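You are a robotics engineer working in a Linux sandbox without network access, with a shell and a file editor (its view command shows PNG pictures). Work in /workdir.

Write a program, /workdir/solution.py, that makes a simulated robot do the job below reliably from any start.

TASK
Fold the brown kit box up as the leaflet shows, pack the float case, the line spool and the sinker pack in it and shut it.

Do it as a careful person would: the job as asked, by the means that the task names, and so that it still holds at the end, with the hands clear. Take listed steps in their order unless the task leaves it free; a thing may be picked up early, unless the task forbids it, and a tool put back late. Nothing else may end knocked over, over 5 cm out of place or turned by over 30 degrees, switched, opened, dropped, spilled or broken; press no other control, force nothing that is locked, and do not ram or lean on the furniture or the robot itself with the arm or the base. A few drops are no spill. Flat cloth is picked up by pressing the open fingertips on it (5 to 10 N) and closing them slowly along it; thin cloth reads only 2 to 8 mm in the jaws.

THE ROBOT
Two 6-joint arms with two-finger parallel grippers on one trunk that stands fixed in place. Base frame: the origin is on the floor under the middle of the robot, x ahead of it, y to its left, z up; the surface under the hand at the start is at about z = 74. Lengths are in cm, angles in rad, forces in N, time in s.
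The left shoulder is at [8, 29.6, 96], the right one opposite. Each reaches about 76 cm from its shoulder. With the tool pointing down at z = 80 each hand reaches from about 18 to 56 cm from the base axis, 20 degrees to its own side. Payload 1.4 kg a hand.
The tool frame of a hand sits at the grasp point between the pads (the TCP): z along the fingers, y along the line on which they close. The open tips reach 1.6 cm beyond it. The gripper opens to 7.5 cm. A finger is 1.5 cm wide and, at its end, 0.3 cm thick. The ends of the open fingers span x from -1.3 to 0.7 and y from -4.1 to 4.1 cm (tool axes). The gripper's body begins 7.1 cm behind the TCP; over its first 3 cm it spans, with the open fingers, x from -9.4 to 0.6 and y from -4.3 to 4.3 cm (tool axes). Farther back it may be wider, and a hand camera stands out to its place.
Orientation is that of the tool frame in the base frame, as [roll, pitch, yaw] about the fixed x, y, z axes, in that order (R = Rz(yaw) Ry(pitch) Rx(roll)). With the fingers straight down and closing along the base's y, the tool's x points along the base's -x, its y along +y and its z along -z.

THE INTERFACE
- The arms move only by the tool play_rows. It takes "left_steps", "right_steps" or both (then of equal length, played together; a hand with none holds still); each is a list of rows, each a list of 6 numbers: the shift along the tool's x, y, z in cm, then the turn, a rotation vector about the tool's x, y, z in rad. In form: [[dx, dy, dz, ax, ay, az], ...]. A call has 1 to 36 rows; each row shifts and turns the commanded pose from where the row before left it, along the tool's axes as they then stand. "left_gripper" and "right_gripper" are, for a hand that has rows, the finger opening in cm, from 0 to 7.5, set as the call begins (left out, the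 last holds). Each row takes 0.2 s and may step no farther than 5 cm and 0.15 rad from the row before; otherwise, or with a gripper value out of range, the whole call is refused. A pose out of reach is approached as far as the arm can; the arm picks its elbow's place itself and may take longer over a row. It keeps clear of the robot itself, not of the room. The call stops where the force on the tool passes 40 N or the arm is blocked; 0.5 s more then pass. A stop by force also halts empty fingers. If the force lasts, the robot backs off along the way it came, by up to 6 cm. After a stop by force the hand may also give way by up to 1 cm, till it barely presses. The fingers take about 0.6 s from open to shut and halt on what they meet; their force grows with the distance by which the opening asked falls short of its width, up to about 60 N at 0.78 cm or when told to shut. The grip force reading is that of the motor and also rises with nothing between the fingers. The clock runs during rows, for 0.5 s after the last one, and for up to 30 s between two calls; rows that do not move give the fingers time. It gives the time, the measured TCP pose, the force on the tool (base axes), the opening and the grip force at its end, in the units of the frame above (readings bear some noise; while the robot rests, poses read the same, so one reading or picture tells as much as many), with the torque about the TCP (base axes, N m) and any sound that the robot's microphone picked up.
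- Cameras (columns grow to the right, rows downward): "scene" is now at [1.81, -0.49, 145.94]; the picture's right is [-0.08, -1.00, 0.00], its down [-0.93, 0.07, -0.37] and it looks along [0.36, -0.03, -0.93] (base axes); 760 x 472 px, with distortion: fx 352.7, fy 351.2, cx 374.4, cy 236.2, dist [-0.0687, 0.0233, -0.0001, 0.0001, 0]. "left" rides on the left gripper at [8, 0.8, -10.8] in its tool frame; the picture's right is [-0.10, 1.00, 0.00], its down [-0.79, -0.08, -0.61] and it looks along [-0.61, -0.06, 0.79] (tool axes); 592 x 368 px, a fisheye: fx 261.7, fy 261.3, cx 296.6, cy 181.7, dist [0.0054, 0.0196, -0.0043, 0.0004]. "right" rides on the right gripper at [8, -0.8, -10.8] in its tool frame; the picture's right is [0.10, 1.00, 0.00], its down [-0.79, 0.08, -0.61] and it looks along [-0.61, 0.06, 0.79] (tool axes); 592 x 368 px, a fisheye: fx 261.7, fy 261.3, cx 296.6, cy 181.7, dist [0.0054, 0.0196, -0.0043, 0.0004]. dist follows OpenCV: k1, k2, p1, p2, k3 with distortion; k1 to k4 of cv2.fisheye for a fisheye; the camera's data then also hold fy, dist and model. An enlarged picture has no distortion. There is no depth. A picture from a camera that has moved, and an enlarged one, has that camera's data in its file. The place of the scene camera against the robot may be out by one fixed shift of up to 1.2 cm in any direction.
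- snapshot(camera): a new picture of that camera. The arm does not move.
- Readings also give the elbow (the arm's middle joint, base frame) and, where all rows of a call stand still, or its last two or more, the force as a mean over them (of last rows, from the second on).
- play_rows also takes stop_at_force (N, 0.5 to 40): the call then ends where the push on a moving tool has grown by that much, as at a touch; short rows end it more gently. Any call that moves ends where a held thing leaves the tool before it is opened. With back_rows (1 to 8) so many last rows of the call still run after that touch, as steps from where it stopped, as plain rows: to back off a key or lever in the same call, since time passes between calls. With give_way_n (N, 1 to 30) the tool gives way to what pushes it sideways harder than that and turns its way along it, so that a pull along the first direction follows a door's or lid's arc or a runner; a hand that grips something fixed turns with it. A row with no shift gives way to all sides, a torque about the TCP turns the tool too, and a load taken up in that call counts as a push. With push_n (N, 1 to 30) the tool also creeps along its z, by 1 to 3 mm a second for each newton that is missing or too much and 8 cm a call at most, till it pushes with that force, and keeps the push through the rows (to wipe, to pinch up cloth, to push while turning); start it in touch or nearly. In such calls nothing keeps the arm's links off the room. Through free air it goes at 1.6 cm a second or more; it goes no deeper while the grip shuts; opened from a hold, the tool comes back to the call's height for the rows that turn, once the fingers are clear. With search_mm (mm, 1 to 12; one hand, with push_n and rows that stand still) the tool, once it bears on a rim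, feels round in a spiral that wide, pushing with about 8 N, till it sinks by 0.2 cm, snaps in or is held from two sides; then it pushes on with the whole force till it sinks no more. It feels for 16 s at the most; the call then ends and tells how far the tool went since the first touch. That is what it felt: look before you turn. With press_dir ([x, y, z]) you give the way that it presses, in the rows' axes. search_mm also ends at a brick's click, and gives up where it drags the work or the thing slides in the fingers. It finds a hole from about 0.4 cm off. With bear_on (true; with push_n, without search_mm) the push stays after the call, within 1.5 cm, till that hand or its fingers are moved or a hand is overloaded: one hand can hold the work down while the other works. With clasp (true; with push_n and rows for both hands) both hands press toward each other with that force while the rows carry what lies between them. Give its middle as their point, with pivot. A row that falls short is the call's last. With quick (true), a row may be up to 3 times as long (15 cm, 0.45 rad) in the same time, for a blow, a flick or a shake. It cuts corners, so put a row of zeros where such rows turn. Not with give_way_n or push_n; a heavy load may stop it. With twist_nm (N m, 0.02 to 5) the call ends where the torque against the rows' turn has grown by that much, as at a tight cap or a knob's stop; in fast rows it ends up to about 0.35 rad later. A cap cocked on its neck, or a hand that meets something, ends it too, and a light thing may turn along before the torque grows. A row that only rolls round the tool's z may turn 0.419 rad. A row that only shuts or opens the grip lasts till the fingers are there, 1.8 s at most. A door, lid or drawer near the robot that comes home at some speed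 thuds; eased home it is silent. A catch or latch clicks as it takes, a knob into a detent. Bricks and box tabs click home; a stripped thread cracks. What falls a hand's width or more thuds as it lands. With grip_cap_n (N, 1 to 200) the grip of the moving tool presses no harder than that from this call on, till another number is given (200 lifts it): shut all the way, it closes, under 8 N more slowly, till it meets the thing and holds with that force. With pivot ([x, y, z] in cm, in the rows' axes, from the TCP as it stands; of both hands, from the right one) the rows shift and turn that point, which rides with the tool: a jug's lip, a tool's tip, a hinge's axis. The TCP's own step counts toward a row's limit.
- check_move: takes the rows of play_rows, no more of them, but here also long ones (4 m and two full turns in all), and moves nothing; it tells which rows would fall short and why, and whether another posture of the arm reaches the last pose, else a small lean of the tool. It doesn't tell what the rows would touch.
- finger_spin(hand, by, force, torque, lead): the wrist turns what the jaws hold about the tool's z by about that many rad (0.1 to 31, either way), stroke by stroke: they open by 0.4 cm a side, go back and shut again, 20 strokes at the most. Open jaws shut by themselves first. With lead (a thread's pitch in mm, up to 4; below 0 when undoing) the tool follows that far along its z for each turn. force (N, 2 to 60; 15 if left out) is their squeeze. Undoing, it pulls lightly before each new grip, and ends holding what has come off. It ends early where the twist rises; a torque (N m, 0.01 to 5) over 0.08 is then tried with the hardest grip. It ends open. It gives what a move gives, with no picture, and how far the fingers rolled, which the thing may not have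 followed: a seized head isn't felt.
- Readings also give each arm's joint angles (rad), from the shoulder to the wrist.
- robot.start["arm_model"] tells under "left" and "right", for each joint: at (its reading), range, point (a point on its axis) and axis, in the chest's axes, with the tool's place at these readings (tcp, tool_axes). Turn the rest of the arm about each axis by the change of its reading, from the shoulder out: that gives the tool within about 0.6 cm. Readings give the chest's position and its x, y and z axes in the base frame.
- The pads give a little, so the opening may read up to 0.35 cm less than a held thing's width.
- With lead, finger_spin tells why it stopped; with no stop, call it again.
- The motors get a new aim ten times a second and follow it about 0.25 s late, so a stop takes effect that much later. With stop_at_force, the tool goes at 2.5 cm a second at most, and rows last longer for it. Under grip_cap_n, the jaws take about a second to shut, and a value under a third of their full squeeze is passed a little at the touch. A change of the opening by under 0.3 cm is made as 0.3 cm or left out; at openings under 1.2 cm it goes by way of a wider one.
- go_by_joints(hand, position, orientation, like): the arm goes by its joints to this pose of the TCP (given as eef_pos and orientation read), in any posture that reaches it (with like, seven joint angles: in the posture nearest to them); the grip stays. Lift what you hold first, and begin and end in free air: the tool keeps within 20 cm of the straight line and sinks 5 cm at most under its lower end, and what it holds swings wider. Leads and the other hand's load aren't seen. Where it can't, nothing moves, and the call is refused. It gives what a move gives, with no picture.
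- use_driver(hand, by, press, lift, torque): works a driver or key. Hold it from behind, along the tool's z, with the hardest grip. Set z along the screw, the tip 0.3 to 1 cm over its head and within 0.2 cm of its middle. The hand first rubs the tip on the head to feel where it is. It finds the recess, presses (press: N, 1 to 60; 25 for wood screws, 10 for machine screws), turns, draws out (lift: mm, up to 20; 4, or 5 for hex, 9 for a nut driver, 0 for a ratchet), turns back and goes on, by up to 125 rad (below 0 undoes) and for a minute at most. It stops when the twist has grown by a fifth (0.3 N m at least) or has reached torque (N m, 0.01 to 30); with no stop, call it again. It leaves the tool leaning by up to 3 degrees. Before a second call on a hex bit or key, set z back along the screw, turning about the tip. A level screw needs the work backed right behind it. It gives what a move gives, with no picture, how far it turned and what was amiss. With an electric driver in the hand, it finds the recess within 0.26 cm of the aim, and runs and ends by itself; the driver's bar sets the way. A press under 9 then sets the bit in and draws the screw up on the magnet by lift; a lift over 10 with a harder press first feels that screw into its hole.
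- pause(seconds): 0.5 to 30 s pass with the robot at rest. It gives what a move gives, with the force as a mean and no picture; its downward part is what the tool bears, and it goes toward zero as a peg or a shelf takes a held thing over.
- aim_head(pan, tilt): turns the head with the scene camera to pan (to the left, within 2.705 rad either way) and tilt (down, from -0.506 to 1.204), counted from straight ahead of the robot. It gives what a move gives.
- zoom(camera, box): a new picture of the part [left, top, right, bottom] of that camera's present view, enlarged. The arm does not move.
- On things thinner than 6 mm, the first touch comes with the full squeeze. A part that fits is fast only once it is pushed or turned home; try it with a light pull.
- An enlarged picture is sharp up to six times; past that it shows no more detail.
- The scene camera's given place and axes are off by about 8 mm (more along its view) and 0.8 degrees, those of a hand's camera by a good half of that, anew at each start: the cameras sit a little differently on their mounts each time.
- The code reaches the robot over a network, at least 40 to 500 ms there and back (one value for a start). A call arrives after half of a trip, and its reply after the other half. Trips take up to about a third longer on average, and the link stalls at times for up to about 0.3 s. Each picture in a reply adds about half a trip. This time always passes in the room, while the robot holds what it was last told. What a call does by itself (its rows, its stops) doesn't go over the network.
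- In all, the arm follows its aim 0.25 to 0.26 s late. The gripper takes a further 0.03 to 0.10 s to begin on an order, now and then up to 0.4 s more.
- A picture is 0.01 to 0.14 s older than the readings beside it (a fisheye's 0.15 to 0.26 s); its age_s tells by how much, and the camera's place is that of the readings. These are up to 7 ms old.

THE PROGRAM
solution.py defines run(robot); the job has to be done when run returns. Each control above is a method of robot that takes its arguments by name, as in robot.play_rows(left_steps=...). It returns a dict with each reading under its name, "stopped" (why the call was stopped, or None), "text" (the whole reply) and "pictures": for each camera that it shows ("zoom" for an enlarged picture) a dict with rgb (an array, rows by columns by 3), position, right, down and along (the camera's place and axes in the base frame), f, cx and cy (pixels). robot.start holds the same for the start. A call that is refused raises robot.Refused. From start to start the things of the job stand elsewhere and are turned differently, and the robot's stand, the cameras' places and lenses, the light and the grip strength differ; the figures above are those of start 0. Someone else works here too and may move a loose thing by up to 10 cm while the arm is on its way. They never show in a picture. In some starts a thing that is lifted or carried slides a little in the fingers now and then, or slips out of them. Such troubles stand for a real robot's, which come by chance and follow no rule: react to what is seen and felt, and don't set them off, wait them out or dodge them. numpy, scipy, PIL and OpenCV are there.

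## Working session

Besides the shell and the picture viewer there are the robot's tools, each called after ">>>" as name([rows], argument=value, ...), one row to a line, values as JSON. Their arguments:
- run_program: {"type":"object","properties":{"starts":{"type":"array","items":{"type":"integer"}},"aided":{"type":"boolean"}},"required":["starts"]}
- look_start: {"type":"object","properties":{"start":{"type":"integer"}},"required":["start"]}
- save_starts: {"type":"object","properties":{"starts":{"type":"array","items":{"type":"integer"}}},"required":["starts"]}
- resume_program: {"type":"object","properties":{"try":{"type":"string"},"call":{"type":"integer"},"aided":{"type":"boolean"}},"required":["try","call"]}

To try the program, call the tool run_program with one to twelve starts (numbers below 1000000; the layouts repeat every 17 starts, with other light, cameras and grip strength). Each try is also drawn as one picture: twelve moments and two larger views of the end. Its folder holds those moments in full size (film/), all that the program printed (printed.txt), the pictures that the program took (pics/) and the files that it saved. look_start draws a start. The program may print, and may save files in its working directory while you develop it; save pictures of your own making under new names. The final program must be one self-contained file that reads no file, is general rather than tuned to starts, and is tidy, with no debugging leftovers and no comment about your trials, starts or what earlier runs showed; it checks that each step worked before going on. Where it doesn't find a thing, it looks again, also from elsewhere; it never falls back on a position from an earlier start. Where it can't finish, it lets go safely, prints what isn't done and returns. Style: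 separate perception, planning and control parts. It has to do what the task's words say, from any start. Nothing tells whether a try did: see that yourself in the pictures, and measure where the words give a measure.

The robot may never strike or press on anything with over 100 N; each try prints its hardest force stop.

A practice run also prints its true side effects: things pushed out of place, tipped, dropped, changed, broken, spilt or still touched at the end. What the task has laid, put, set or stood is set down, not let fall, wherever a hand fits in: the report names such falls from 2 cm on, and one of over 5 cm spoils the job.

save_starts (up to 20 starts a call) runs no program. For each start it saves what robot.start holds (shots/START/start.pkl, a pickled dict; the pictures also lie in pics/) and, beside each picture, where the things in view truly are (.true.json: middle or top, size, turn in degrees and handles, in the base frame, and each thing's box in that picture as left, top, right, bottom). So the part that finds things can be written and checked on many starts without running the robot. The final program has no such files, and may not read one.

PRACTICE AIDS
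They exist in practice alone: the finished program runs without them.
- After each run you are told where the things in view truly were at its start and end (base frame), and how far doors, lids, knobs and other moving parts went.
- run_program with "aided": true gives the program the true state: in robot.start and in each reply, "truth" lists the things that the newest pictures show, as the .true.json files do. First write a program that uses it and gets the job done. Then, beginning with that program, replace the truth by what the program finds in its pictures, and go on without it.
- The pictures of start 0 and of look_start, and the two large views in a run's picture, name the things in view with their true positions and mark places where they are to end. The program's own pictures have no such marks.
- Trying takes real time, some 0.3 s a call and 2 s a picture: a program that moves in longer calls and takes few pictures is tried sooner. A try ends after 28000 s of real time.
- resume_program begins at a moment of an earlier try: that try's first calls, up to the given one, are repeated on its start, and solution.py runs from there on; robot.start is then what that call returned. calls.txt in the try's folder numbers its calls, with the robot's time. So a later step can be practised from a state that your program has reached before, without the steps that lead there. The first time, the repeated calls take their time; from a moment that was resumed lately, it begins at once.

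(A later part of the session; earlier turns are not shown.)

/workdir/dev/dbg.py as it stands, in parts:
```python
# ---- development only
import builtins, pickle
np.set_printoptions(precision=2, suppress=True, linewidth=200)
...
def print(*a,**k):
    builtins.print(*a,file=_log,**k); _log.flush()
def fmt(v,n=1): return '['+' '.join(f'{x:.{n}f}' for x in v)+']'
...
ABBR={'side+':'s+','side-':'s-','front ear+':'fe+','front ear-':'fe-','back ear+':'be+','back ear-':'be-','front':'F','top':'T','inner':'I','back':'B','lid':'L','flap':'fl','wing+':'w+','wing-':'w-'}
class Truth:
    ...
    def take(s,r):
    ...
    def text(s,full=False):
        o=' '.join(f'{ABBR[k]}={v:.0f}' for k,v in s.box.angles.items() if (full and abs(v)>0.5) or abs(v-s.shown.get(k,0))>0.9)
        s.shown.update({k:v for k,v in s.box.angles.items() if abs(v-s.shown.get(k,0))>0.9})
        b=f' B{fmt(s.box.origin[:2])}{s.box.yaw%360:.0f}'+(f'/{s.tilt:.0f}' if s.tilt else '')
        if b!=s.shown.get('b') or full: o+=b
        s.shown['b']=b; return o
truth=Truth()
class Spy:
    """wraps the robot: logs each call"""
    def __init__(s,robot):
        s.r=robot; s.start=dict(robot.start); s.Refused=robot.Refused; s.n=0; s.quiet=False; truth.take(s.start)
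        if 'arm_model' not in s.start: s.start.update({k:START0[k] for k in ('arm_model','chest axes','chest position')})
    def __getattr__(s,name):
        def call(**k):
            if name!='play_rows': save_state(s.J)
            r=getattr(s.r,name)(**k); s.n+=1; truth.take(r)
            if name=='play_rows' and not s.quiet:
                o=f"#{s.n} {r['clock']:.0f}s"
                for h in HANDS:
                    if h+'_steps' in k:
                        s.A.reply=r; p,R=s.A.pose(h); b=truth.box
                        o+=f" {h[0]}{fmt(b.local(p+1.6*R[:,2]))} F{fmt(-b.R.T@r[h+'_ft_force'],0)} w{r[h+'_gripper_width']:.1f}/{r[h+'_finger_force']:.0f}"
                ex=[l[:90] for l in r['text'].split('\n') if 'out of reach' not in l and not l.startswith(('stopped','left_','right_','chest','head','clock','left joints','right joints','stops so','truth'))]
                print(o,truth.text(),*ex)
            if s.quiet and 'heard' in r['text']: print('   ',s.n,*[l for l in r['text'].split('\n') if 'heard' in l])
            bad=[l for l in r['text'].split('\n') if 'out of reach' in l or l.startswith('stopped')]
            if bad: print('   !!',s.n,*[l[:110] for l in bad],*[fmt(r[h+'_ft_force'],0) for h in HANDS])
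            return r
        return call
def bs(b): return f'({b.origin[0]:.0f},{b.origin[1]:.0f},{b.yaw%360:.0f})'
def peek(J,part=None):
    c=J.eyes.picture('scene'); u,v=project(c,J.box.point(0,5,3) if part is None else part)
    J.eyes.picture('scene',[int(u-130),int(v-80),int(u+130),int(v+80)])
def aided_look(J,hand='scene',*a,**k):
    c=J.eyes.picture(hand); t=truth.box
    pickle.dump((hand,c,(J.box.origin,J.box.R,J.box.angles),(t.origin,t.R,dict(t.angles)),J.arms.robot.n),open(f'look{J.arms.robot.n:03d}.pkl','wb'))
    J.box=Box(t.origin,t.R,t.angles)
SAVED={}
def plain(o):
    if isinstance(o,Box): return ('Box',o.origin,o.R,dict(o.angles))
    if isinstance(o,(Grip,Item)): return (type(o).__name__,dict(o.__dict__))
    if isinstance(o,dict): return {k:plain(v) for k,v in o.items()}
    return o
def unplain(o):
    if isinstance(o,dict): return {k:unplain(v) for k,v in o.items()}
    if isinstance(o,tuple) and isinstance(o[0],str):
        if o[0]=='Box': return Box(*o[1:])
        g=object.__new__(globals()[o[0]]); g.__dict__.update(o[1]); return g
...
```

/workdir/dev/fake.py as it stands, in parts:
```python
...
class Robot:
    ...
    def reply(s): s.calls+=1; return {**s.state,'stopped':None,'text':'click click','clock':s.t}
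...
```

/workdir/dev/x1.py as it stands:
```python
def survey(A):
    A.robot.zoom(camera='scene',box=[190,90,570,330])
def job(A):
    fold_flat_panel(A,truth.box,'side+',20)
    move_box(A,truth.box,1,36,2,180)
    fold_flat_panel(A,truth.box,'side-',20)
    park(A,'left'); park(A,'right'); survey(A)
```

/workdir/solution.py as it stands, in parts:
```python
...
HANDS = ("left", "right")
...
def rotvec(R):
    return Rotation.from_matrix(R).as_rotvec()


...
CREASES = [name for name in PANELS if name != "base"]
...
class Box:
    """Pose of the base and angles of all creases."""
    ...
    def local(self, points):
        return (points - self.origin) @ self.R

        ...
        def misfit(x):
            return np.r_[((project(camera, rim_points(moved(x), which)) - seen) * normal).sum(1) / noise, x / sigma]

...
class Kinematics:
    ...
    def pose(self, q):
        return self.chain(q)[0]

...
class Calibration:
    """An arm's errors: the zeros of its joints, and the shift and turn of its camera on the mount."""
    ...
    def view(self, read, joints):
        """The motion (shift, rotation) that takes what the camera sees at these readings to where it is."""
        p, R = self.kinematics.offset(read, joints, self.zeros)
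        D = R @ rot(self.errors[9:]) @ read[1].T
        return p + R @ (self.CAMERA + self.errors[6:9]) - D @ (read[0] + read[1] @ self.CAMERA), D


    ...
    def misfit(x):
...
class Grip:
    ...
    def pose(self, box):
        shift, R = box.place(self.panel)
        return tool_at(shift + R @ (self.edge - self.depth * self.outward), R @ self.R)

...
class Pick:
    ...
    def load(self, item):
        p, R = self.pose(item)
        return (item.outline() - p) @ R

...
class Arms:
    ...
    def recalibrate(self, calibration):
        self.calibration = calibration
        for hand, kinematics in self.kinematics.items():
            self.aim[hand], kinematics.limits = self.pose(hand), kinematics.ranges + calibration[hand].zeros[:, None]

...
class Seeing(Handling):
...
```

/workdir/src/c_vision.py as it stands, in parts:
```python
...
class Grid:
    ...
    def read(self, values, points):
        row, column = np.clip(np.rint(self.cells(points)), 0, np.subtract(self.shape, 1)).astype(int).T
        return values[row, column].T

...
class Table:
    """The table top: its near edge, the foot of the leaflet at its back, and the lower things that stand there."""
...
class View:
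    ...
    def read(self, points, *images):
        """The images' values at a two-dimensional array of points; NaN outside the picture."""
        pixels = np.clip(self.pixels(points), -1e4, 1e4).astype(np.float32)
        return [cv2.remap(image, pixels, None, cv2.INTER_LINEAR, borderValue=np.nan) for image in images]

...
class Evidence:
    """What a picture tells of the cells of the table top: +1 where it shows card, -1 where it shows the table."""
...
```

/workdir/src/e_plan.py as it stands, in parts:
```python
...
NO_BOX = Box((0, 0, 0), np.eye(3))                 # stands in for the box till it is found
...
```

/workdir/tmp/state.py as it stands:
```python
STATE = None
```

```bash
cd /workdir; cat src/c_vision.py; cat dev/fake.py dev/t22.py dev/t29.py
```

```text
# ======================================================================================
# The things to pack, and the table
# ======================================================================================

class Item:
    """A thing to pack, lying flat."""

    SIZES = {"float case": (12.5, 4.2, 1.8), "line spool": (5.4, 5.4, 1.7), "sinker pack": (5.8, 4.4, 1.8)}

    def __init__(self, name, x, y, yaw, floor=0.0):
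        self.name, self.size, self.yaw = name, vec(*self.SIZES[name]), yaw
        self.centre, self.R = vec(x, y, TABLE_Z + floor + self.size[2] / 2), turn(UP, yaw)

    def outline(self):
        grid = np.array(list(itertools.product(np.linspace(-0.5, 0.5, 5), (-0.5, 0.5), (-0.5, 0.5))))
        return self.centre + (grid * self.size) @ self.R.T

    def distance(self, points):
        return np.linalg.norm(np.maximum(abs((points - self.centre) @ self.R) - self.size / 2, 0), axis=1)


class Grid:
    """Cells on a level plane, in rows along x and columns along y."""

    def __init__(self, low, high, z, density):
        self.low, self.density = vec(*low[:2]), density
        x, y = np.meshgrid(*(np.arange(a, b, 1 / density) for a, b in zip(low[:2], high[:2])), indexing="ij")
        self.points, self.shape = np.stack([x, y, np.full(x.shape, z)], -1), x.shape

    def cells(self, points):
        return (points[..., :2] - self.low) * self.density

    def read(self, values, points):
        row, column = np.clip(np.rint(self.cells(points)), 0, np.subtract(self.shape, 1)).astype(int).T
        return values[row, column].T

    def cover(self, solids, eye):
        """The cells that convex solids, each given by its corners, hide from an eye."""
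        mask = np.zeros(self.shape, np.uint8)
        for corners in solids:
            shadow = eye + (corners - eye) * ((self.points[0, 0, 2] - eye[2]) / np.minimum(corners[:, 2:] - eye[2], -1))
            cv2.fillConvexPoly(mask, cv2.convexHull(np.rint(8 * self.cells(shadow)[:, ::-1]).astype(np.int32)), 1, shift=3)
        return mask > 0

    def depth(self, mask):
        """How far each cell lies inside a mask."""
        return cv2.distanceTransform(mask.astype(np.uint8), cv2.DIST_L2, 5) / self.density


MAP = Grid((10, -80), (100, 80), TABLE_Z, 2)


class Table:
    """The table top: its near edge, the foot of the leaflet at its back, and the lower things that stand there."""

    CLUTTER_HEIGHT = 11

    def __init__(self, top):
        x, y = MAP.points[..., 0], MAP.points[..., 1]
        columns = top.sum(0) > 20 * MAP.density
        near, far = np.where(top, x, np.inf).min(0), np.where(top, x, -np.inf).max(0)
        self.edge, self.back = np.median(near[columns]), np.percentile(far[columns & (abs(y[0] - 5) < 15)], 35)
        self.top = top & (x > self.edge + 1)
        self.inside, self.from_clutter = MAP.depth(top), MAP.depth(top | (x < self.edge + 25) | ~columns)

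    def margin(self, points):
        """How far points lie inside the free part of the top."""
        return MAP.read(self.inside, points)

    def clearance(self, points):
        """How far points are from the things at the back."""
        height = points[:, 2] - TABLE_Z
        return np.minimum(self.back - 1 + np.maximum(height, 0) / 5 - points[:, 0],
                          np.hypot(MAP.read(self.from_clutter, points), np.maximum(height - self.CLUTTER_HEIGHT, 0)))


# ======================================================================================
# Perception: pictures
# ======================================================================================

class View:
    """A picture and its camera.  Colours are measured against the green table's; `hue` is 0 there and 1 on card."""

    def __init__(self, picture, cast=None):
        self.lens, self.eye = picture, np.array(picture["position"], float)
        self.axes = np.array([picture[axis] for axis in ("right", "down", "along")], float).T
        rgb = cv2.GaussianBlur(picture["rgb"].astype(np.float32), (0, 0), 0.7) + 4
        red, green, blue = np.log(rgb).transpose(2, 0, 1)
        table = (2 * green - red - blue > 0.18) & (abs(red - green + 0.2) < 0.19) & (green > np.log(50))
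        self.cast = cast = [np.median((part - green)[table]) for part in (red, blue)] if table.mean() > 0.04 else cast or (-0.16, -0.13)
        self.light, self.hue, self.blue = green, (red - green - cast[0]) / 0.35, (blue - green - cast[1]) / 0.35
        self.hue[(rgb[..., 0] > 250) & (self.hue > 0.3) & (self.blue < 0.1)] = 1
        self.redness = rgb[..., 0] - rgb[..., 1] * np.exp(cast[0])

    def moved(self, shift, R):
        """This view with its camera turned by `R` about the base frame's origin and then shifted."""
        view = copy.copy(self)
        view.eye, view.axes = shift + R @ self.eye, R @ self.axes
        return view

    def pixels(self, points):
        x, y, z = np.moveaxis((points - self.eye) @ self.axes, -1, 0)
        lens, k = self.lens, self.lens.get("dist")
        if lens.get("model") == "fisheye":
            r = np.hypot(x, y) + 1e-12
            t = np.arctan2(r, z)
            scale = t * np.polyval([*k[::-1], 1], np.minimum(t * t, 2.5)) / r
        else:
            scale = 1 / np.maximum(z, 1e-3)
            if k is not None:
                scale = scale * np.polyval([k[4], k[1], k[0], 1], np.minimum((x * x + y * y) * scale ** 2, 2.5))
        return np.stack([lens["cx"] + lens["f"] * x * scale, lens["cy"] + lens.get("fy", lens["f"]) * y * scale], -1)

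    def read(self, points, *images):
        """The images' values at a two-dimensional array of points; NaN outside the picture."""
        pixels = np.clip(self.pixels(points), -1e4, 1e4).astype(np.float32)
        return [cv2.remap(image, pixels, None, cv2.INTER_LINEAR, borderValue=np.nan) for image in images]

    def colours(self, points):
        """Which of the points look like the table, and which like card."""
        light, hue, blue = self.read(points, self.light, self.hue, self.blue)
        lit = light > np.log(30)
        return lit & (abs(hue + 0.1) < 0.38) & (abs(blue) < 0.45), lit & (abs(hue - 1.2) < 0.5) & (abs(blue + 0.6) < 0.7)


def find_top(view, solids=()):
    """The cells of the map that the table top covers, and that are bare or under one of the solids."""
    seen = view.colours(MAP.points)[0] | (MAP.depth(~MAP.cover(solids, view.eye)) < 2.5)
    count, labels, sizes, _ = cv2.connectedComponentsWithStats((MAP.depth(seen) > 1.2).astype(np.uint8))
    if count < 2 or sizes[1:, 4].max() < 1000 * MAP.density ** 2:
        raise Trouble("the table is not in view")
    return binary_fill_holes(MAP.depth(labels != 1 + sizes[1:, 4].argmax()) < 1.3)


# ======================================================================================
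# Perception: the box, by its outline against the table
# ======================================================================================

def _rims(spacing=0.5):
    """Points along the rims of both faces of each panel: panel's number, point, direction."""
    rows = []
    for i, (*_, outline) in enumerate(PANELS.values()):
        for a, b in zip(outline, np.roll(outline, -1, 0)):
            length = np.linalg.norm(b - a)
            if length > 0.9:
                rows += [(i, *(a + (b - a) * t / length), z, *((b - a) / length), 0)
                         for t in np.linspace(0.3, length - 0.3, int(length / spacing)) for z in (0, CARD)]
    rows = np.array(rows)
    return rows[:, 0].astype(int), rows[:, 1:4], rows[:, 4:]


def _hangs_on(name, crease):
    return name == crease or name is not None and _hangs_on(PANELS[name][0], crease)


RIM_PANEL, RIM_POINT, RIM_WAY = _rims()
HANGS_ON = np.array([[_hangs_on(name, crease) for crease in CREASES] for name in PANELS])


def hidden(box, eye, targets):
    """Which of the rays from `eye` through `targets` meet the box."""
    met = np.zeros(len(targets), bool)
    for name, (shift, R) in box.placements.items():
        normals, offsets = SOLIDS[name]
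        rate = (R @ normals.T).T @ (targets - eye).T + 1e-12
        reach = (offsets - normals @ (R.T @ (eye - shift)))[:, None] / rate
        met |= np.where(rate < 0, reach, 0).max(0) < np.where(rate > 0, reach, np.inf).min(0)
    return met


def silhouette(box, eye):
    """The rim points that stand against the background: their panels, places and outward directions."""
    shifts, turns = (np.array(part)[RIM_PANEL] for part in zip(*box.placements.values()))
    points = shifts + np.einsum("nij,nj->ni", turns, RIM_POINT)
    across = np.cross(np.einsum("nij,nj->ni", turns, RIM_WAY), points - eye)
    across /= np.linalg.norm(across, axis=1)[:, None] + 1e-9
    one, two = (hidden(box, eye, points + s * 0.04 * across) for s in (1, -1))
    panels, points, across = (part[one != two] for part in (RIM_PANEL, points, across * np.where(one, -1, 1)[:, None]))
    free = ~hidden(box, eye, points + 0.35 * across)
    return panels[free], points[free], across[free]


def find_edges(view, points, across, reach):
    """How far outward of each point card gives way to table in the picture; NaN where it does not."""
    pixel = 0.05 / (np.linalg.norm(view.pixels(points + 0.05 * across) - view.pixels(points), axis=1) + 1e-6)
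    step, index = np.maximum(0.6 * pixel, reach / 20), np.arange(-24, 25)
    line = points[:, None] + (step[:, None] * index)[..., None] * across[:, None]
    (table, card), (redness,) = view.colours(line), view.read(line, view.redness)
    drop = np.nan_to_num(redness[:, 2:-6] - redness[:, 6:-2])
    nearness = np.exp(-0.5 * (step[:, None] * index[4:-4] / (reach / 2 + 2 * pixel[:, None])) ** 2)
    score = card[:, :-8] * table[:, 8:] * drop * nearness
    row, best = np.arange(len(points)), score.argmax(1)
    for _ in range(2):
        best = np.clip(best, 1, drop.shape[1] - 2)
        best += (drop[row, best + 1] > drop[row, best]).astype(int) - (drop[row, best - 1] > drop[row, best])
    best = np.clip(best, 1, drop.shape[1] - 2)
    a, b, c = (drop[row, best + i] for i in (-1, 0, 1))
    found = index[4:-4][best] + np.clip((a - c) / (a - 2 * b + c - 1e-6), -1, 1) / 2
    return np.where(score.max(1) > 2, found * step, np.nan)


def levers(box, panels, points, ways):
    """How far points of panels move along `ways` for a shift and a turn of the box and for a turn of each crease."""
    hinges = np.array([box.on_panel(name, *PANELS[name][1]) for name in CREASES])
    moments = np.cross(points, ways) @ box.hinge_axes().T + ways @ np.cross(hinges, box.hinge_axes()).T
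    return np.hstack([ways, np.cross(points - box.origin, ways), HANGS_ON[panels] * moments])


def grip_rows(box, grip, pose):
    """Weighted equations that bring the gripped spot of a panel between the jaws."""
    (p, R), panel = grip.pose(box), list(PANELS).index(grip.panel)
    turning = np.hstack([np.zeros((3, 3)), np.eye(3), HANGS_ON[panel] * box.hinge_axes().T])
    rows = np.vstack([levers(box, [panel] * 3, np.tile(p, (3, 1)), R.T), turning])
    weights = 1 / vec(0.5, 0.2, 0.5, 0.07, 0.07, 0.07)
    return rows * weights[:, None], np.r_[(pose[0] - p) @ R, rotvec(pose[1] @ R.T)] * weights


def fit_box(views, box, doubt, holds=(), reach=4.0):
    """Fit the box, and the cameras, to the outlines in some pictures.

    `views` are (view, its camera's doubt in cm, and in degrees); `doubt` is that of the box's shift, its turn and its
    creases, in cm and degrees; `holds` are (grip, tool pose).  Returns the box, the views and how many points fit."""
    sigma = np.r_[doubt, np.repeat([view[1:] for view in views], 3)]
    sigma[np.r_[[False] * 3, [True] * (3 + len(CREASES)), np.tile(np.repeat([False, True], 3), len(views))]] *= np.pi / 180
    views, own, total = [view[0] for view in views], len(doubt), np.zeros(len(sigma))
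    for reach in np.geomspace(reach, 0.3, 7):
        rows, gaps = [np.zeros((0, len(sigma)))], [[]]
        for i, view in enumerate(views):
            panels, points, across = silhouette(box, view.eye)
            offsets = find_edges(view, points, across, reach) if len(points) else np.zeros(0)
            panels, points, across, offsets = (part[np.isfinite(offsets)] for part in (panels, points, across, offsets))
            block = np.zeros((len(points), len(sigma)))
            block[:, :own] = levers(box, panels, points, across)
            block[:, own + 6 * i:own + 6 * i + 6] = -np.hstack([across, np.cross(points - view.eye, across)])
            rows, gaps = rows + [block], gaps + [offsets]
        rows, gaps, step = np.vstack(rows), np.concatenate(gaps), 0 * total
        normal, pull = np.diag(sigma ** -2), -total / sigma ** 2
        for grip, pose in holds:
            held, misses = grip_rows(box, grip, pose)
            normal[:own, :own] += held.T @ held
            pull[:own] += held.T @ misses
        for scale in (reach, reach / 2, reach / 4, reach / 4):
            weights = 1 / (1 + ((gaps - rows @ step) / scale) ** 2) / (0.7 * reach) ** 2
            step = np.linalg.solve(normal + (rows.T * weights) @ rows, pull + (rows.T * weights) @ gaps)
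        total += step
        box = box.moved(step[:3], rot(step[3:6])).folded(
            {name: box.angles[name] + np.degrees(by) for name, by in zip(CREASES, step[6:own])})
        views = [view.moved(view.eye + by[:3] - rot(by[3:]) @ view.eye, rot(by[3:]))
                 for view, by in zip(views, step[own:].reshape(-1, 6))]
    return box, views, int((abs(gaps - rows @ step) < 0.15).sum())


class Evidence:
    """What a picture tells of the cells of the table top: +1 where it shows card, -1 where it shows the table."""

    def __init__(self, view, top):
        table, card = view.colours(MAP.points)
        self.eye, self.cells = view.eye, (card & top).astype(np.float32) - table

    def misfit(self, box):
        """The area on which the picture plainly differs from the box."""
        cover = MAP.cover(box.solids(), self.eye)
        wrong = np.where(cover, self.cells < 0, self.cells > 0).astype(np.uint8)
        return cv2.morphologyEx(wrong, cv2.MORPH_OPEN, np.ones((3, 3))).sum() / MAP.density ** 2

    def place(self, box, turns, radius):
        """The box, turned and shifted on the table to where it fits best."""
        pad, options = int(radius * MAP.density), []
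        cells = np.pad(self.cells, pad)
        for degrees in turns:
            turned = box.moved(R=turn(UP, degrees))
            scores = cv2.matchTemplate(cells, MAP.cover(turned.solids(), self.eye).astype(np.float32), cv2.TM_CCORR)
            _, score, _, (column, row) = cv2.minMaxLoc(scores)
            options.append((score - abs(degrees) / 2, turned.moved(vec(row - pad, column - pad, 0) / MAP.density)))
        return max(options, key=lambda option: option[0])[1]

    def bend(self, box, doubts):
        """The box with each crease in turn at the angle that fits best."""
        for name, doubt in doubts.items():
            options = [(self.cells[MAP.cover(box.folded({name: angle}).solids(), self.eye)].sum()
                        - abs(angle - box.angles[name]) * 10 / doubt, angle) for angle in (box.angles[name], *range(0, 111, 10))]
            box = box.folded({name: max(options)[1]})
        return box


def follow_box(views, top, box, doubt, holds, tolerance):
    """Fit the box from where it was believed to be; if that leaves a misfit in the first view, search for it there."""
    evidence, best = Evidence(views[0][0], top), fit_box(views, box, doubt, holds)[0]
    unsure = {name: value for name, value in zip(CREASES, doubt[6:]) if value > 5}
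    for _ in range(2):
        if evidence.misfit(best) > tolerance:
            box = evidence.bend(evidence.place(box, range(-42, 43, 6), 14), unsure)
            best = min(best, fit_box(views, box, doubt, holds, 2.5)[0], key=evidence.misfit)
    if evidence.misfit(best) > 4 * tolerance:
        raise Trouble("the box does not look as it should")
    return best


# ======================================================================================
# Perception: the things to pack, by the colours of their tops
# ======================================================================================

def item_pattern(name, yaw, sight, density):
    """The (lightness, redness, blueness) of an item that is seen along `sight`, as a small map, and its mask."""
    length, width, height = Item.SIZES[name]
    half = np.ceil((np.hypot(length, width) / 2 + 0.5) * density) / density
    cells, white = Grid((-half, -half), (half + 0.01, half + 0.01), 0, density).points, (0.95, 0.25, 0.3)

    def patch(length, width, u=0.0, v=0.0, depth=0.0):
        return (abs((cells - sight * depth / sight[2]) @ turn(UP, yaw) - (u, v, 0))[..., :2] < (length / 2, width / 2)).all(2)

    if name == "float case":
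        parts = [(patch(length, width), (0.3, 0.1, 0.1)), (patch(length - 0.4, width - 0.4, depth=height - 0.1), (-0.7, 0.2, 0.55)),
                 *((patch(3.4, 1.3, -3.7, v, height / 2), (0.9, 0.3, -0.7)) for v in (-0.9, 0.9)), (patch(5.1, 3.7, 3.3), white)]
    elif name == "line spool":
        radius = np.linalg.norm(cells, axis=2)
        parts = [(radius < length / 2, (-0.8, 0.15, 0)), (radius < 2.25, (0.95, 0.3, -0.3))]
    else:
        parts = [(patch(length, width), (-0.9, 1.4, 0.1)), (patch(4.7, 3.2), white)]
    pattern = np.zeros(cells.shape, np.float32)
    for where, colour in parts:
        pattern[where] = colour
    return cv2.GaussianBlur(pattern, (0, 0), 0.15 * density), pattern.any(2).astype(np.uint8)


def find_item(view, table, name, near, radius, yaws, floor=0.0, density=3):
    """How well an item fits the picture (1 at best, 0 for bare table) at its best place round `near`, and the item there."""
    length, _, height = Item.SIZES[name]
    span = radius + length / 2 + 2
    grid = Grid(vec(*near[:2]) - span, vec(*near[:2]) + span, TABLE_Z + floor + height, density)
    light, hue, blue = map(np.nan_to_num, view.read(grid.points, view.light, view.hue, view.blue))
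    ground = np.logical_or(*view.colours(grid.points)).astype(np.float32)
    around = gaussian_filter(light * ground, 4 * density) / (gaussian_filter(ground, 4 * density) + 1e-4)
    colours = np.dstack([np.clip((light - around) / 0.35, -1, 1), np.clip(hue / 2, -0.3, 1.5), np.clip(blue, -1, 1)])
    colours, off_table = cv2.GaussianBlur(colours, (0, 0), 0.12 * density), table.margin(grid.points) < 1
    found = []
    for yaw in [0] if name == "line spool" else yaws:
        pattern, mask = item_pattern(name, yaw, grid.points.mean((0, 1)) - view.eye, density)
        inner = (slice(len(mask) // 2, -(len(mask) // 2)),) * 2
        scores = 1 - cv2.matchTemplate(colours, pattern, cv2.TM_SQDIFF, mask=mask) / (pattern[mask > 0] ** 2).sum()
        _, score, _, (column, row) = cv2.minMaxLoc(scores - off_table[inner])
        found.append((score, Item(name, *grid.points[inner][row, column, :2], yaw, floor)))
    return max(found, key=lambda pair: pair[0])


def search_item(view, table, name):
    """The same for the whole table."""
    return max((find_item(view, table, name, ((table.edge + table.back) / 2, y), 25, range(0, 360, 15)) for y in (-42, 0, 42)),
               key=lambda pair: pair[0])
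# runs the whole job on a perfect robot with a perfect belief: checks planning and routes
exec(open('/workdir/dev/off.py').read())
class Robot:
    def __init__(s,n):
        s.start=dict(start(n)); s.state={k:v for k,v in s.start.items()}; s.t=0; s.calls=0
        s.K={h:Kinematics(s.start,h) for h in HANDS}
        s.pose={h:(np.array(s.start[h+'_eef_pos']),Rotation.from_euler('xyz',s.start[h+'_orientation']).as_matrix()) for h in HANDS}
        s.width=0.2
    def reply(s): s.calls+=1; return {**s.state,'stopped':None,'text':'click click','clock':s.t}
    def pause(s,seconds): s.t+=seconds; return s.reply()
    def play_rows(s,**k):
        for h in HANDS:
            if h+'_steps' in k:
                p,R=s.pose[h]
                for r in k[h+'_steps']:
                    p,R=p+R@r[:3],R@rot(r[3:]); q,room=s.K[h].solve((p,R))
                    if room<-0.02: s.notes.add(f'limit {h[0]}{s.J.now}')
                s.pose[h]=p,R; n=len(k[h+'_steps'])
                s.state[h+'_eef_pos']=p; s.state[h+'_orientation']=Rotation.from_matrix(R).as_euler('xyz'); s.state[h+'_joint angles']=np.insert(q,2,0)
                if h+'_gripper' in k: s.state[h+'_gripper_width']=max(k[h+'_gripper'],s.width)
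        s.t+=0.2*n+0.8; return s.reply()
def trial(n,verbose=False,tweak=None):
    R=Robot(n); R.notes=set(); J=R.J=Job(R); _,J.room,J.box=setup(n); J.now='park'
    if tweak: tweak(J)
    J.look=lambda *a,**k:None; J.look_at_item=lambda *a,**k:True; J.locate=lambda *a:None; J.check_item=lambda *a:None; J.check_fold=lambda *a:None
    _s=J.slide; J.slide=lambda d,p:(R.notes.add('slid'+bs(p)),_s(d,p))
    out=[]; t0=time.time()
    try:
        for h in HANDS: J.park(h)
        for what,step in J.steps()[1:]:
            J.now=what; t=time.time(); t1=R.t
            try: step()
            except Trouble as e:
                if 'does not come up' not in str(e): raise
            if what.startswith('make room') and R.t>t1+5: R.notes.add('cleared')
            out.append(f'{bs(J.box)}'+(f'{time.time()-t:.0f}s' if time.time()-t>4 else ''))
        res='ok'
    except Trouble as e:
        res=f'FAIL {J.now}: {e} {bs(J.box)}'
        if verbose: raise
    print(n,res,f'cpu {time.time()-t0:.0f} robot {R.t:.0f}',*sorted(R.notes),*(out if verbose else []),flush=True)
    return J
if __name__=='__main__':
    for n in map(int,sys.argv[1:]): trial(n,len(sys.argv)==2)
src_=open('/workdir/dev/fake.py').read().split("if __name__")[0]; exec(src_)
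def why(room,box,st,beside):
    centres,radii=st.balls; near=centres[:-7]; r=radii[:-7]
    o={'room':st.room,'plate':st.from_plate().min(),'table':(near[:,2]-TABLE_Z-r).min(),'boxF':(box.distance(near[:18])-r[:18]).min(),'boxH':(box.distance(near[18:])-r[18:]).min(),
       'leaf':(room.table.clearance(near)-r).min(),'items':min([(i.distance(near)-r).min() for i in room.items.values()]+[99])}
    if beside is not None:
        c,q=beside.balls; o['arm']=(np.linalg.norm(centres[:,None]-c,axis=2)-radii[:,None]-q).min()
    return ' '.join(f'{k}={v:.2f}' for k,v in o.items())
_route=route
def route(room,box,hand,a,b,opening,beside):
    try: return _route(room,box,hand,a,b,opening,beside)
    except Trouble:
        print('  opening',opening,bs(box))
        for n,p in (('a',a),('b',b)):
            st=room.stance(hand,p,opening); print('  ',n,p[0],p[1][:,2],st.joints,why(room,box,st,beside))
        print('   other',beside.pose[0])
        raise
if __name__=='__main__':
  for n in map(int,sys.argv[1:]): trial(n)
exec(open("/workdir/dev/t22.py").read().rsplit("if __name__",1)[0])
_p=plan_side_wall
def plan_side_wall(room,box,handle,side):
    try: return _p(room,box,handle,side)
    except Trouble:
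        for cost,place in sorted(places(room,box,middle(room,box)),key=lambda p:p[0])[:8]:
            for d in (15,0,-20):
                st=place.rolled(side,d); print(bs(place),d,round(cost,2),round(room.crowding(st),2),why(room,st,room.holding(handle,st),None))
        raise
trial(12)
```

```bash
cd /workdir; cat src/d_kin.py; cat dev/off.py dev/last.sh dev/ed.py; head -c 600 dev/data.py
```

```text
# ======================================================================================
# Planning: kinematics
# ======================================================================================

class Kinematics:
    """One arm: a base joint, three parallel pitch joints, a wrist yaw and a roll."""

    JOINTS = [0, 1, 3, 4, 5, 6]
    STIFFNESS = vec(80, 80, 80, 10, 10, 10) * 100     # N cm / rad

    def __init__(self, start, hand):
        model, chest = start["arm_model"][hand], np.array(start["chest axes"]).T
        origin = np.array(start["chest position"])
        self.limits = self.ranges = np.array(model["range"])[self.JOINTS]
        self.points = np.array(model["point"])[self.JOINTS] @ chest.T + origin
        self.axes = np.array([unit(chest @ a) for a in np.array(model["axis"])[self.JOINTS]])
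        self.tool = (chest @ model["tcp"] + origin,
                     Rotation.from_matrix(chest @ np.array(model["tool_axes"]).T).as_matrix())
        self.tool, self.points, self.axes = self.chain(-np.array(model["at"])[self.JOINTS])
        self.wrist = self.points[4] + self.axes[4] * (self.axes[4] @ (self.points[5] - self.points[4]))
        ahead = unit(cross(self.axes[1], UP))
        self.plane = np.column_stack([ahead, cross(UP, ahead), UP])
        self.in_plane = [complex(*((p - self.points[0]) @ self.plane)[[2, 0]]) for p in (*self.points[1:4], self.wrist)]

    def chain(self, q):
        """Tool pose, and a point and the direction of each joint's axis."""
        R, t, points, axes = np.eye(3), np.zeros(3), np.zeros((6, 3)), np.zeros((6, 3))
        for i in range(6):
            points[i], axes[i] = R @ self.points[i] + t, R @ self.axes[i]
            step = rot(axes[i] * q[i])
            R, t = step @ R, step @ (t - points[i]) + points[i]
        return (R @ self.tool[0] + t, R @ self.tool[1]), points, axes

    def pose(self, q):
        return self.chain(q)[0]

    def solve(self, pose):
        """Elbow-up joint angles of a tool pose, and their least distance from a limit (rad)."""
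        D = pose[1] @ self.tool[1].T
        wrist = pose[0] + D @ (self.wrist - self.tool[0]) - self.points[0]
        F = self.plane
        x, y, z = wrist @ F
        heading = np.arctan2(y, x)
        M = rot(-UP * heading) @ F.T @ D @ F
        s = np.sign(self.axes[4] @ F[:, 0])
        yaw = np.arccos(np.clip(M[1, 1], -1, 1))
        pitch, roll = np.arctan2(s * M[0, 1], s * M[2, 1]), np.arctan2(s * M[1, 0], -s * M[1, 2])
        shoulder, elbow, joint, centre = self.in_plane
        upper, fore = elbow - shoulder, joint - elbow
        span = complex(z, np.hypot(x, y)) - (centre - joint) * np.exp(1j * pitch) - shoulder
        cosine = (abs(span) ** 2 - abs(upper) ** 2 - abs(fore) ** 2) / (2 * abs(upper) * abs(fore))
        bend = np.arccos(np.clip(cosine, -1, 1))
        q2 = bend - np.angle(fore / upper)
        q1 = np.angle(span / (upper + fore * np.exp(1j * q2)))
        q = vec(heading * np.sign(self.axes[0] @ UP), q1, q2, pitch - q1 - q2, yaw, roll)
        q = (q + np.pi) % (2 * np.pi) - np.pi
        room = min((q - self.limits[:, 0]).min(), (self.limits[:, 1] - q).min())
        return q, min(room, 2 * (0.97 - cosine))

    def offset(self, pose, q, by):
        """The tool pose `pose`, which belongs to the joint angles `q`, with the joints turned on by `by`."""
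        before, after = self.pose(q), self.pose(q + by)
        return pose[0] + after[0] - before[0], after[1] @ before[1].T @ pose[1]

    def pushing(self, pose, force, at=None):
        """The aim under which the soft arm stands at `pose` and exerts `force` at `at`."""
        q, _ = self.solve(pose)
        _, points, axes = self.chain(q)
        at = pose[0] + 1.6 * pose[1][:, 2] if at is None else at
        return self.offset(pose, q, np.cross(axes, at - points) @ force / self.STIFFNESS)


class Calibration:
    """An arm's errors: the zeros of its joints, and the shift and turn of its camera on the mount."""

    SPREAD = np.repeat([0.02, 0.05, 0.35, 0.006], 3)
    CAMERA = vec(8, 0, -10.8)

    def __init__(self, kinematics, errors=np.zeros(12)):
        self.kinematics, self.errors, self.zeros = kinematics, errors, errors[:6]

    def view(self, read, joints):
        """The motion (shift, rotation) that takes what the camera sees at these readings to where it is."""
        p, R = self.kinematics.offset(read, joints, self.zeros)
        D = R @ rot(self.errors[9:]) @ read[1].T
        return p + R @ (self.CAMERA + self.errors[6:9]) - D @ (read[0] + read[1] @ self.CAMERA), D


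def calibrate(kinematics, sightings, box, doubt=(2, 2, 0.03)):
    """Both arms' calibrations and the box's place, from (hand, read pose, joints, box as seen) sightings."""
    def unpack(x):
        arms = {hand: Calibration(kinematics[hand], x[12 * i:12 * i + 12]) for i, hand in enumerate(HANDS)}
        return arms, box.moved((*x[24:26], 0), rot(UP * x[26]))

    def misfit(x):
        arms, place = unpack(x)
        rows = []
        for hand, read, joints, seen in sightings:
            shift, D = arms[hand].view(read, joints)
            near = vec(*box.local(read[0])[:2], 0)
            rows += [(shift + D @ seen.point(*near) - place.point(*near)) / 0.15,
                     np.degrees(rotvec(D @ seen.R @ place.R.T)) / 0.4]
        return np.concatenate(rows + [x / spread])

    spread = np.r_[Calibration.SPREAD, Calibration.SPREAD, doubt]
    result = least_squares(misfit, 0 * spread, x_scale=spread, loss="soft_l1", max_nfev=15)
    return (*unpack(result.x), np.linalg.norm(result.fun[:-len(spread)].reshape(-1, 6), axis=1))
# offline import of the library
import glob,pickle,sys,json,time
src=''.join(open(f).read() for f in sorted(glob.glob('/workdir/src/[a-z]_*.py')))
exec(compile(src,'src','exec'))
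np.set_printoptions(precision=2, suppress=True, linewidth=200)
def start(n): return pickle.load(open(f'/workdir/shots/{n}/start.pkl','rb'))
class Fake:
    def __init__(s,n): s.start=start(n)
def things(n): return {t['name']:t for f in glob.glob(f'/workdir/shots/{n}/pics/*.true.json') for t in json.load(open(f))['things']}
TOPS=pickle.load(open('/workdir/dev/tops.pkl','rb'))
for n,(m,dx,dy) in {3:(5,0,0),13:(6,-2,0),14:(2,-4,0),15:(7,0,5),16:(7,0,10)}.items(): TOPS.setdefault(n,np.roll(TOPS[m],(2*dx,2*dy),(0,1)))
def setup(n):
    T=things(n); b=T['brown kit box']; A=Arms(Fake(n))
    room=Room(A.kinematics,Table(TOPS[n])); room.items={k:Item(k,*T[k]['centre'][:2],T[k]['yaw']) for k in Item.SIZES}
    return A,room,Box.on_table(*b['centre'][:2],b['yaw'])
def bs(b): return f'({b.origin[0]:.0f},{b.origin[1]:.0f},{b.yaw%360:.0f})'
#!/bin/bash
ls -d /workdir/runs/* | tail -${1:-1} | head -1
def edit(p,*pairs):
    s=open(p).read()
    for a,b in zip(pairs[::2],pairs[1::2]):
        if isinstance(a,tuple): a=s[s.index(a[0]):s.index(a[1],s.index(a[0])) if a[1] else None]
        assert a in s,a
        s=s.replace(a,b)
    open(p,'w').write(s)
EDGE=[18, 30, 19, 25, 36, 25, 30, 25, 31, 17, 31, 18, 19, 28, 18, 25, 24]
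CENTRES=[[31.6, 10.2], [51.3, 1.3], [39.8, 14.8], [42.4, -0.3], [51.6, 6.1], [45.3, -7.2], [49.7, 7.3], [44.1, 4.5], [51.2, 12.1], [32.7, 14.6], [47.5, 0.7], [34.6, 5.1], [34.9, -3.6], [45.9, 1.1], [37.2, 13.1], [45.2, -8.1], [45.5, 18.1]]
ITEMS=[[[36.0, 37.2, -15.0], [48.9, 38.9, -88.0], [33.6, -32.0, -76.0]], [[47.9, 36.2, -22.0], [61.2, 34.4, -76.0], [52.6, -32.9, -75.0]], [[35.1, 45.5, -11.0], [54.0, 44.6, -86.0], [39.2, -22.9, -73.0]], [[44.1, 27.2, 6.0], [57.7, 24.4, -103.0], [47.7, -41.4, -96.0]], [[54.2, 30.9, -3
```

```bash
cd /workdir; ls runs/052_start0 runs/052_start0/pics | head -40; head -12 runs/052_start0/calls.txt | cut -c1-150; df -h /workdir | tail -1; du -sh runs; head -c 300 dev/start0.py
```

```text
runs/052_start0:
calls.txt
film
film.png
log.txt
pics
printed.txt
solution.py
states.pkl
survey.pkl

runs/052_start0/pics:
000_left.json
000_left.png
000_right.json
000_right.png
000_scene.json
000_scene.png
005_scene.json
005_scene.png
006_left.json
006_left.png
007_right.json
007_right.png
008_zoom.json
008_zoom.png
1 1.3 s aim_head
2 3.8 s play_rows
3 7.2 s play_rows
4 7.4 s snapshot
5 7.8 s snapshot
6 8.2 s snapshot
7 8.6 s zoom
/dev/vda        252G  2.1G   80G   3% /
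612M	runs
START0={'arm_model': {'left': {'at': [-0.60982, 0.08604, 0.0, 1.61199, 1.43431, 1.58528, -0.60737], 'range': [[-2.58309, 3.01942], [-1.53589, 2.05949], [0.0, 0.0], [0.03491, 3.05433], [-1.53589, 1.53589], [0.03491, 3.10669], [-2.05949, 2.05949]], 'point': [[6.0, 30.0, -4.09], [7.64, 31.14, 0.0], [7.
```

```bash
cd /workdir; cp dev/dbg.py old/dbg_v2.py; python3 - <<'P'
s=open('dev/dbg.py').read()
head=s[:s.index("class Spy:")]
rest='''class Spy:
    """wraps the robot: logs each call"""
    def __init__(s,robot):
        s.r=robot; s.start=dict(robot.start); s.Refused=robot.Refused; s.n=0; s.clock=0; truth.take(s.start); s.aided='truth' in s.start
        if STATE: s.start.update(STATE_START); s.n=STATE[0]
    def __getattr__(s,name):
        def call(**k):
            r=getattr(s.r,name)(**k); s.n+=1; truth.take(r); s.clock=r.get('clock',s.clock)
            for p in r.get('pictures',{}).values(): p['n']=s.n; p['name']='zoom' if name=='zoom' else k.get('camera')
            if name=='play_rows':
                o=f"  #{s.n} {r['clock']:.0f}s"
                for h in HANDS:
                    if h+'_steps' in k:
                        A=JOB.arms; A.reply=r; p,R=A.pose(h); b=truth.box if s.aided else JOB.box
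                        o+=f" {h[0]}{len(k[h+'_steps'])}{fmt(b.local(p+1.6*R[:,2]))} F{fmt(-b.R.T@r[h+'_ft_force'],0)} w{r[h+'_gripper_width']:.1f}/{r[h+'_finger_force']:.0f}"
                ex=[l[:90] for l in r['text'].split('\\n') if 'out of reach' not in l and not l.startswith(('stopped','left_','right_','chest','head','clock','left joints','right joints','stops so','truth'))]
                print(o,truth.text() if s.aided else '',*ex)
            bad=[l for l in r['text'].split('\\n') if 'out of reach' in l or l.startswith('stopped')]
            if bad: print('!!',s.n,*[l[:110] for l in bad],*[fmt(r[h+'_ft_force'],0) for h in HANDS])
            return r
        return call
def bs(b): return f'({b.origin[0]:.1f},{b.origin[1]:.1f},{b.yaw%360:.0f})'
def angles(b): return ' '.join(f'{ABBR[k]}={v:.0f}' for k,v in b.angles.items() if abs(v)>2)
def plain(o):
    if isinstance(o,Box): return ('Box',o.origin,o.R,dict(o.angles))
    if isinstance(o,(Grip,Item,Press,Pick)): return (type(o).__name__,dict(o.__dict__))
    if isinstance(o,View): return ('View',{k:v for k,v in o.lens.items() if k!='rgb'},o.eye,o.axes,o.cast)
    if isinstance(o,dict): return {k:plain(v) for k,v in o.items()}
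    if isinstance(o,(list,tuple)): return type(o)(plain(v) for v in o)
    return o
def unplain(o):
    if isinstance(o,dict): return {k:unplain(v) for k,v in o.items()}
    if isinstance(o,tuple) and o and isinstance(o[0],str):
        if o[0]=='Box': return Box(*o[1:])
        g=object.__new__(globals()[o[0]]); g.__dict__.update(o[1]); return g
    return o
SAVED={}; LOOKS=[]
def save_state(J,step):
    A=J.arms
    SAVED[A.robot.n]=zlib.compress(pickle.dumps(plain(dict(aim=A.aim,sent=A.sent,heading=A.heading,box=None if J.box is NO_BOX else J.box,grips=J.grips,angles=truth.box.angles,
        cal={h:A.calibration[h].errors for h in HANDS},items=J.room.items,top=np.packbits(J.room.table.inside>0),press=J.press,packed=J.packed,loads=J.room.loads,
        casts=J.eyes.casts,scene=J.eyes.scene_error,step=step,reply={k:v for k,v in A.reply.items() if k not in ('pictures','truth','arm_model')},
        start={k:v for k,v in A.robot.start.items() if k not in ('pictures','truth')}))))
    pickle.dump(SAVED,open('states.pkl','wb'))
def restore(J,S):
    A=J.arms; A.reply=S['reply']
    A.recalibrate({h:Calibration(A.kinematics[h],S['cal'][h]) for h in HANDS})
    A.aim,A.sent,A.heading,J.box=S['aim'],S['sent'],S['heading'],S['box'] or NO_BOX; J.grips.update(S['grips'])
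    J.room.table=Table(np.unpackbits(S['top'])[:MAP.shape[0]*MAP.shape[1]].reshape(MAP.shape)>0); J.room.items=S['items']; J.room.loads=S['loads']
    J.press,J.packed,J.eyes.casts,J.eyes.scene_error=S['press'],S['packed'],S['casts'],S['scene']
    truth.box.angles.update(S['angles'])
S0=unplain(pickle.loads(zlib.decompress(STATE[1]))) if STATE else None
STATE_START=S0 and S0['start']
def box_error(b,t):
    d=t.local(b.origin); w=np.degrees(rotvec(t.R.T@b.R))
    return f'{fmt(d)}{fmt(w,0)} '+' '.join(f'{ABBR[k]}{b.angles[k]-t.angles[k]:+.0f}' for k in CREASES if abs(b.angles[k]-t.angles[k])>3.5)
_follow=follow_box
def follow_box(views,top,box,doubt,holds,tolerance):
    R=JOB.arms.robot; t=Box(truth.box.origin,truth.box.R,truth.box.angles)
    LOOKS.append(plain(dict(n=R.n,views=views,box=box,doubt=doubt,holds=holds,truth=t if R.aided else None,top=np.packbits(top))))
    pickle.dump(LOOKS,open('looks.pkl','wb'))
    b=_follow(views,top,box,doubt,holds,tolerance); m=Evidence(views[0][0],top).misfit(b)
    print(f' look #{R.n} mis{m:.0f}',*(['err',box_error(b,t),'| prior',box_error(box,t)[:30]] if R.aided else [bs(b),'moved',box_error(b,box)]))
    return b
_note=Seeing.note_item
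def note_item(J,view,score,item):
    ok=_note(J,view,score,item); t=truth.items.get(item.name); it=J.room.items.get(item.name)
    print(f'  item #{J.arms.robot.n} {item.name[:6]} {score:.2f} {ok}',*([fmt(it.centre[:2]),f'{it.yaw:.0f}'] if ok else []),*(['true',fmt(t['centre']),t['yaw']] if t else [])); return ok
Seeing.note_item=note_item
_calibrate=calibrate
def calibrate(kin,sightings,box):
    r=_calibrate(kin,sightings,box); pickle.dump(plain((sightings,box,truth.box)),open('cal.pkl','wb'))
    print(' cal misfits',fmt(r[2]),'err',box_error(r[1],truth.box),*[fmt(np.degrees(r[0][h].zeros)) for h in HANDS]); return r
_attempt=attempt
def attempt(J,step,**k):
    i=J.todo.index(step); save_state(J,i); t0=time.process_time()
    print(f'== {i} {J.names[i]} #{J.arms.robot.n} {J.arms.robot.clock:.0f}s',bs(J.box),*([truth.text(True)] if J.arms.robot.aided else [angles(J.box)]))
    if i>=STOP_AT: raise SystemError('stop')
    return _attempt(J,step,**k)
_Job=Job; STOP_AT=99
class Job(_Job):
    def __init__(J,robot):
        global JOB
        super().__init__(robot); JOB=J
        if S0: restore(J,S0); J.eyes.view('scene')
    def steps(J):
        s=super().steps(); J.names,J.todo=[a for a,_ in s],[b for _,b in s]
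        return s[S0['step']:] if S0 else s
    def let_go(J):
        if not (sys.exc_info()[0] is SystemError): super().let_go()
_run=run
def run(robot):
    try: _run(Spy(robot))
    except Exception:
        import traceback; print(*[l.strip()[:110] for l in traceback.format_exc().split('\\n')[-40:] if l.startswith('  File') or not l.startswith(' ')][-7:],sep='\\n')
    print('END',JOB.arms.robot.n,f'{JOB.arms.robot.clock:.0f}s cpu {time.process_time():.0f}',truth.text(True))
'''
open('dev/dbg.py','w').write(head.replace('import builtins, pickle','import builtins, pickle, zlib, sys, time')+rest)
P
cat > dev/b.sh <<'E'
#!/bin/bash
# b.sh [experiment|-] [run call]
cd /workdir
python3 - "$2" "$3" > tmp/state.py <<'P'
import sys,pickle,glob
if sys.argv[1]:
    d=glob.glob('runs/'+sys.argv[1]+'*')[0]; n=int(sys.argv[2])
    print('STATE =',repr((n,pickle.load(open(d+'/states.pkl','rb'))[n])))
else: print('STATE = None')
P
X="$1"; [ -z "$X" -o "$X" = "-" ] && X=/dev/null
cat src/[a-z]_*.py tmp/state.py dev/dbg.py "$X" > solution.py; python3 -c "import ast;ast.parse(open('solution.py').read())"
E
echo 'STOP_AT=4' > dev/x1.py; dev/b.sh dev/x1.py; export OMP_NUM_THREADS=1; (python3 dev/t22.py 9 11 & python3 dev/t22.py 14 & wait)
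```

```text
9 ok cpu 18 robot 564 cleared slid(36,3,180)
14 ok cpu 18 robot 583 cleared slid(36,6,180)
11 ok cpu 14 robot 545
```

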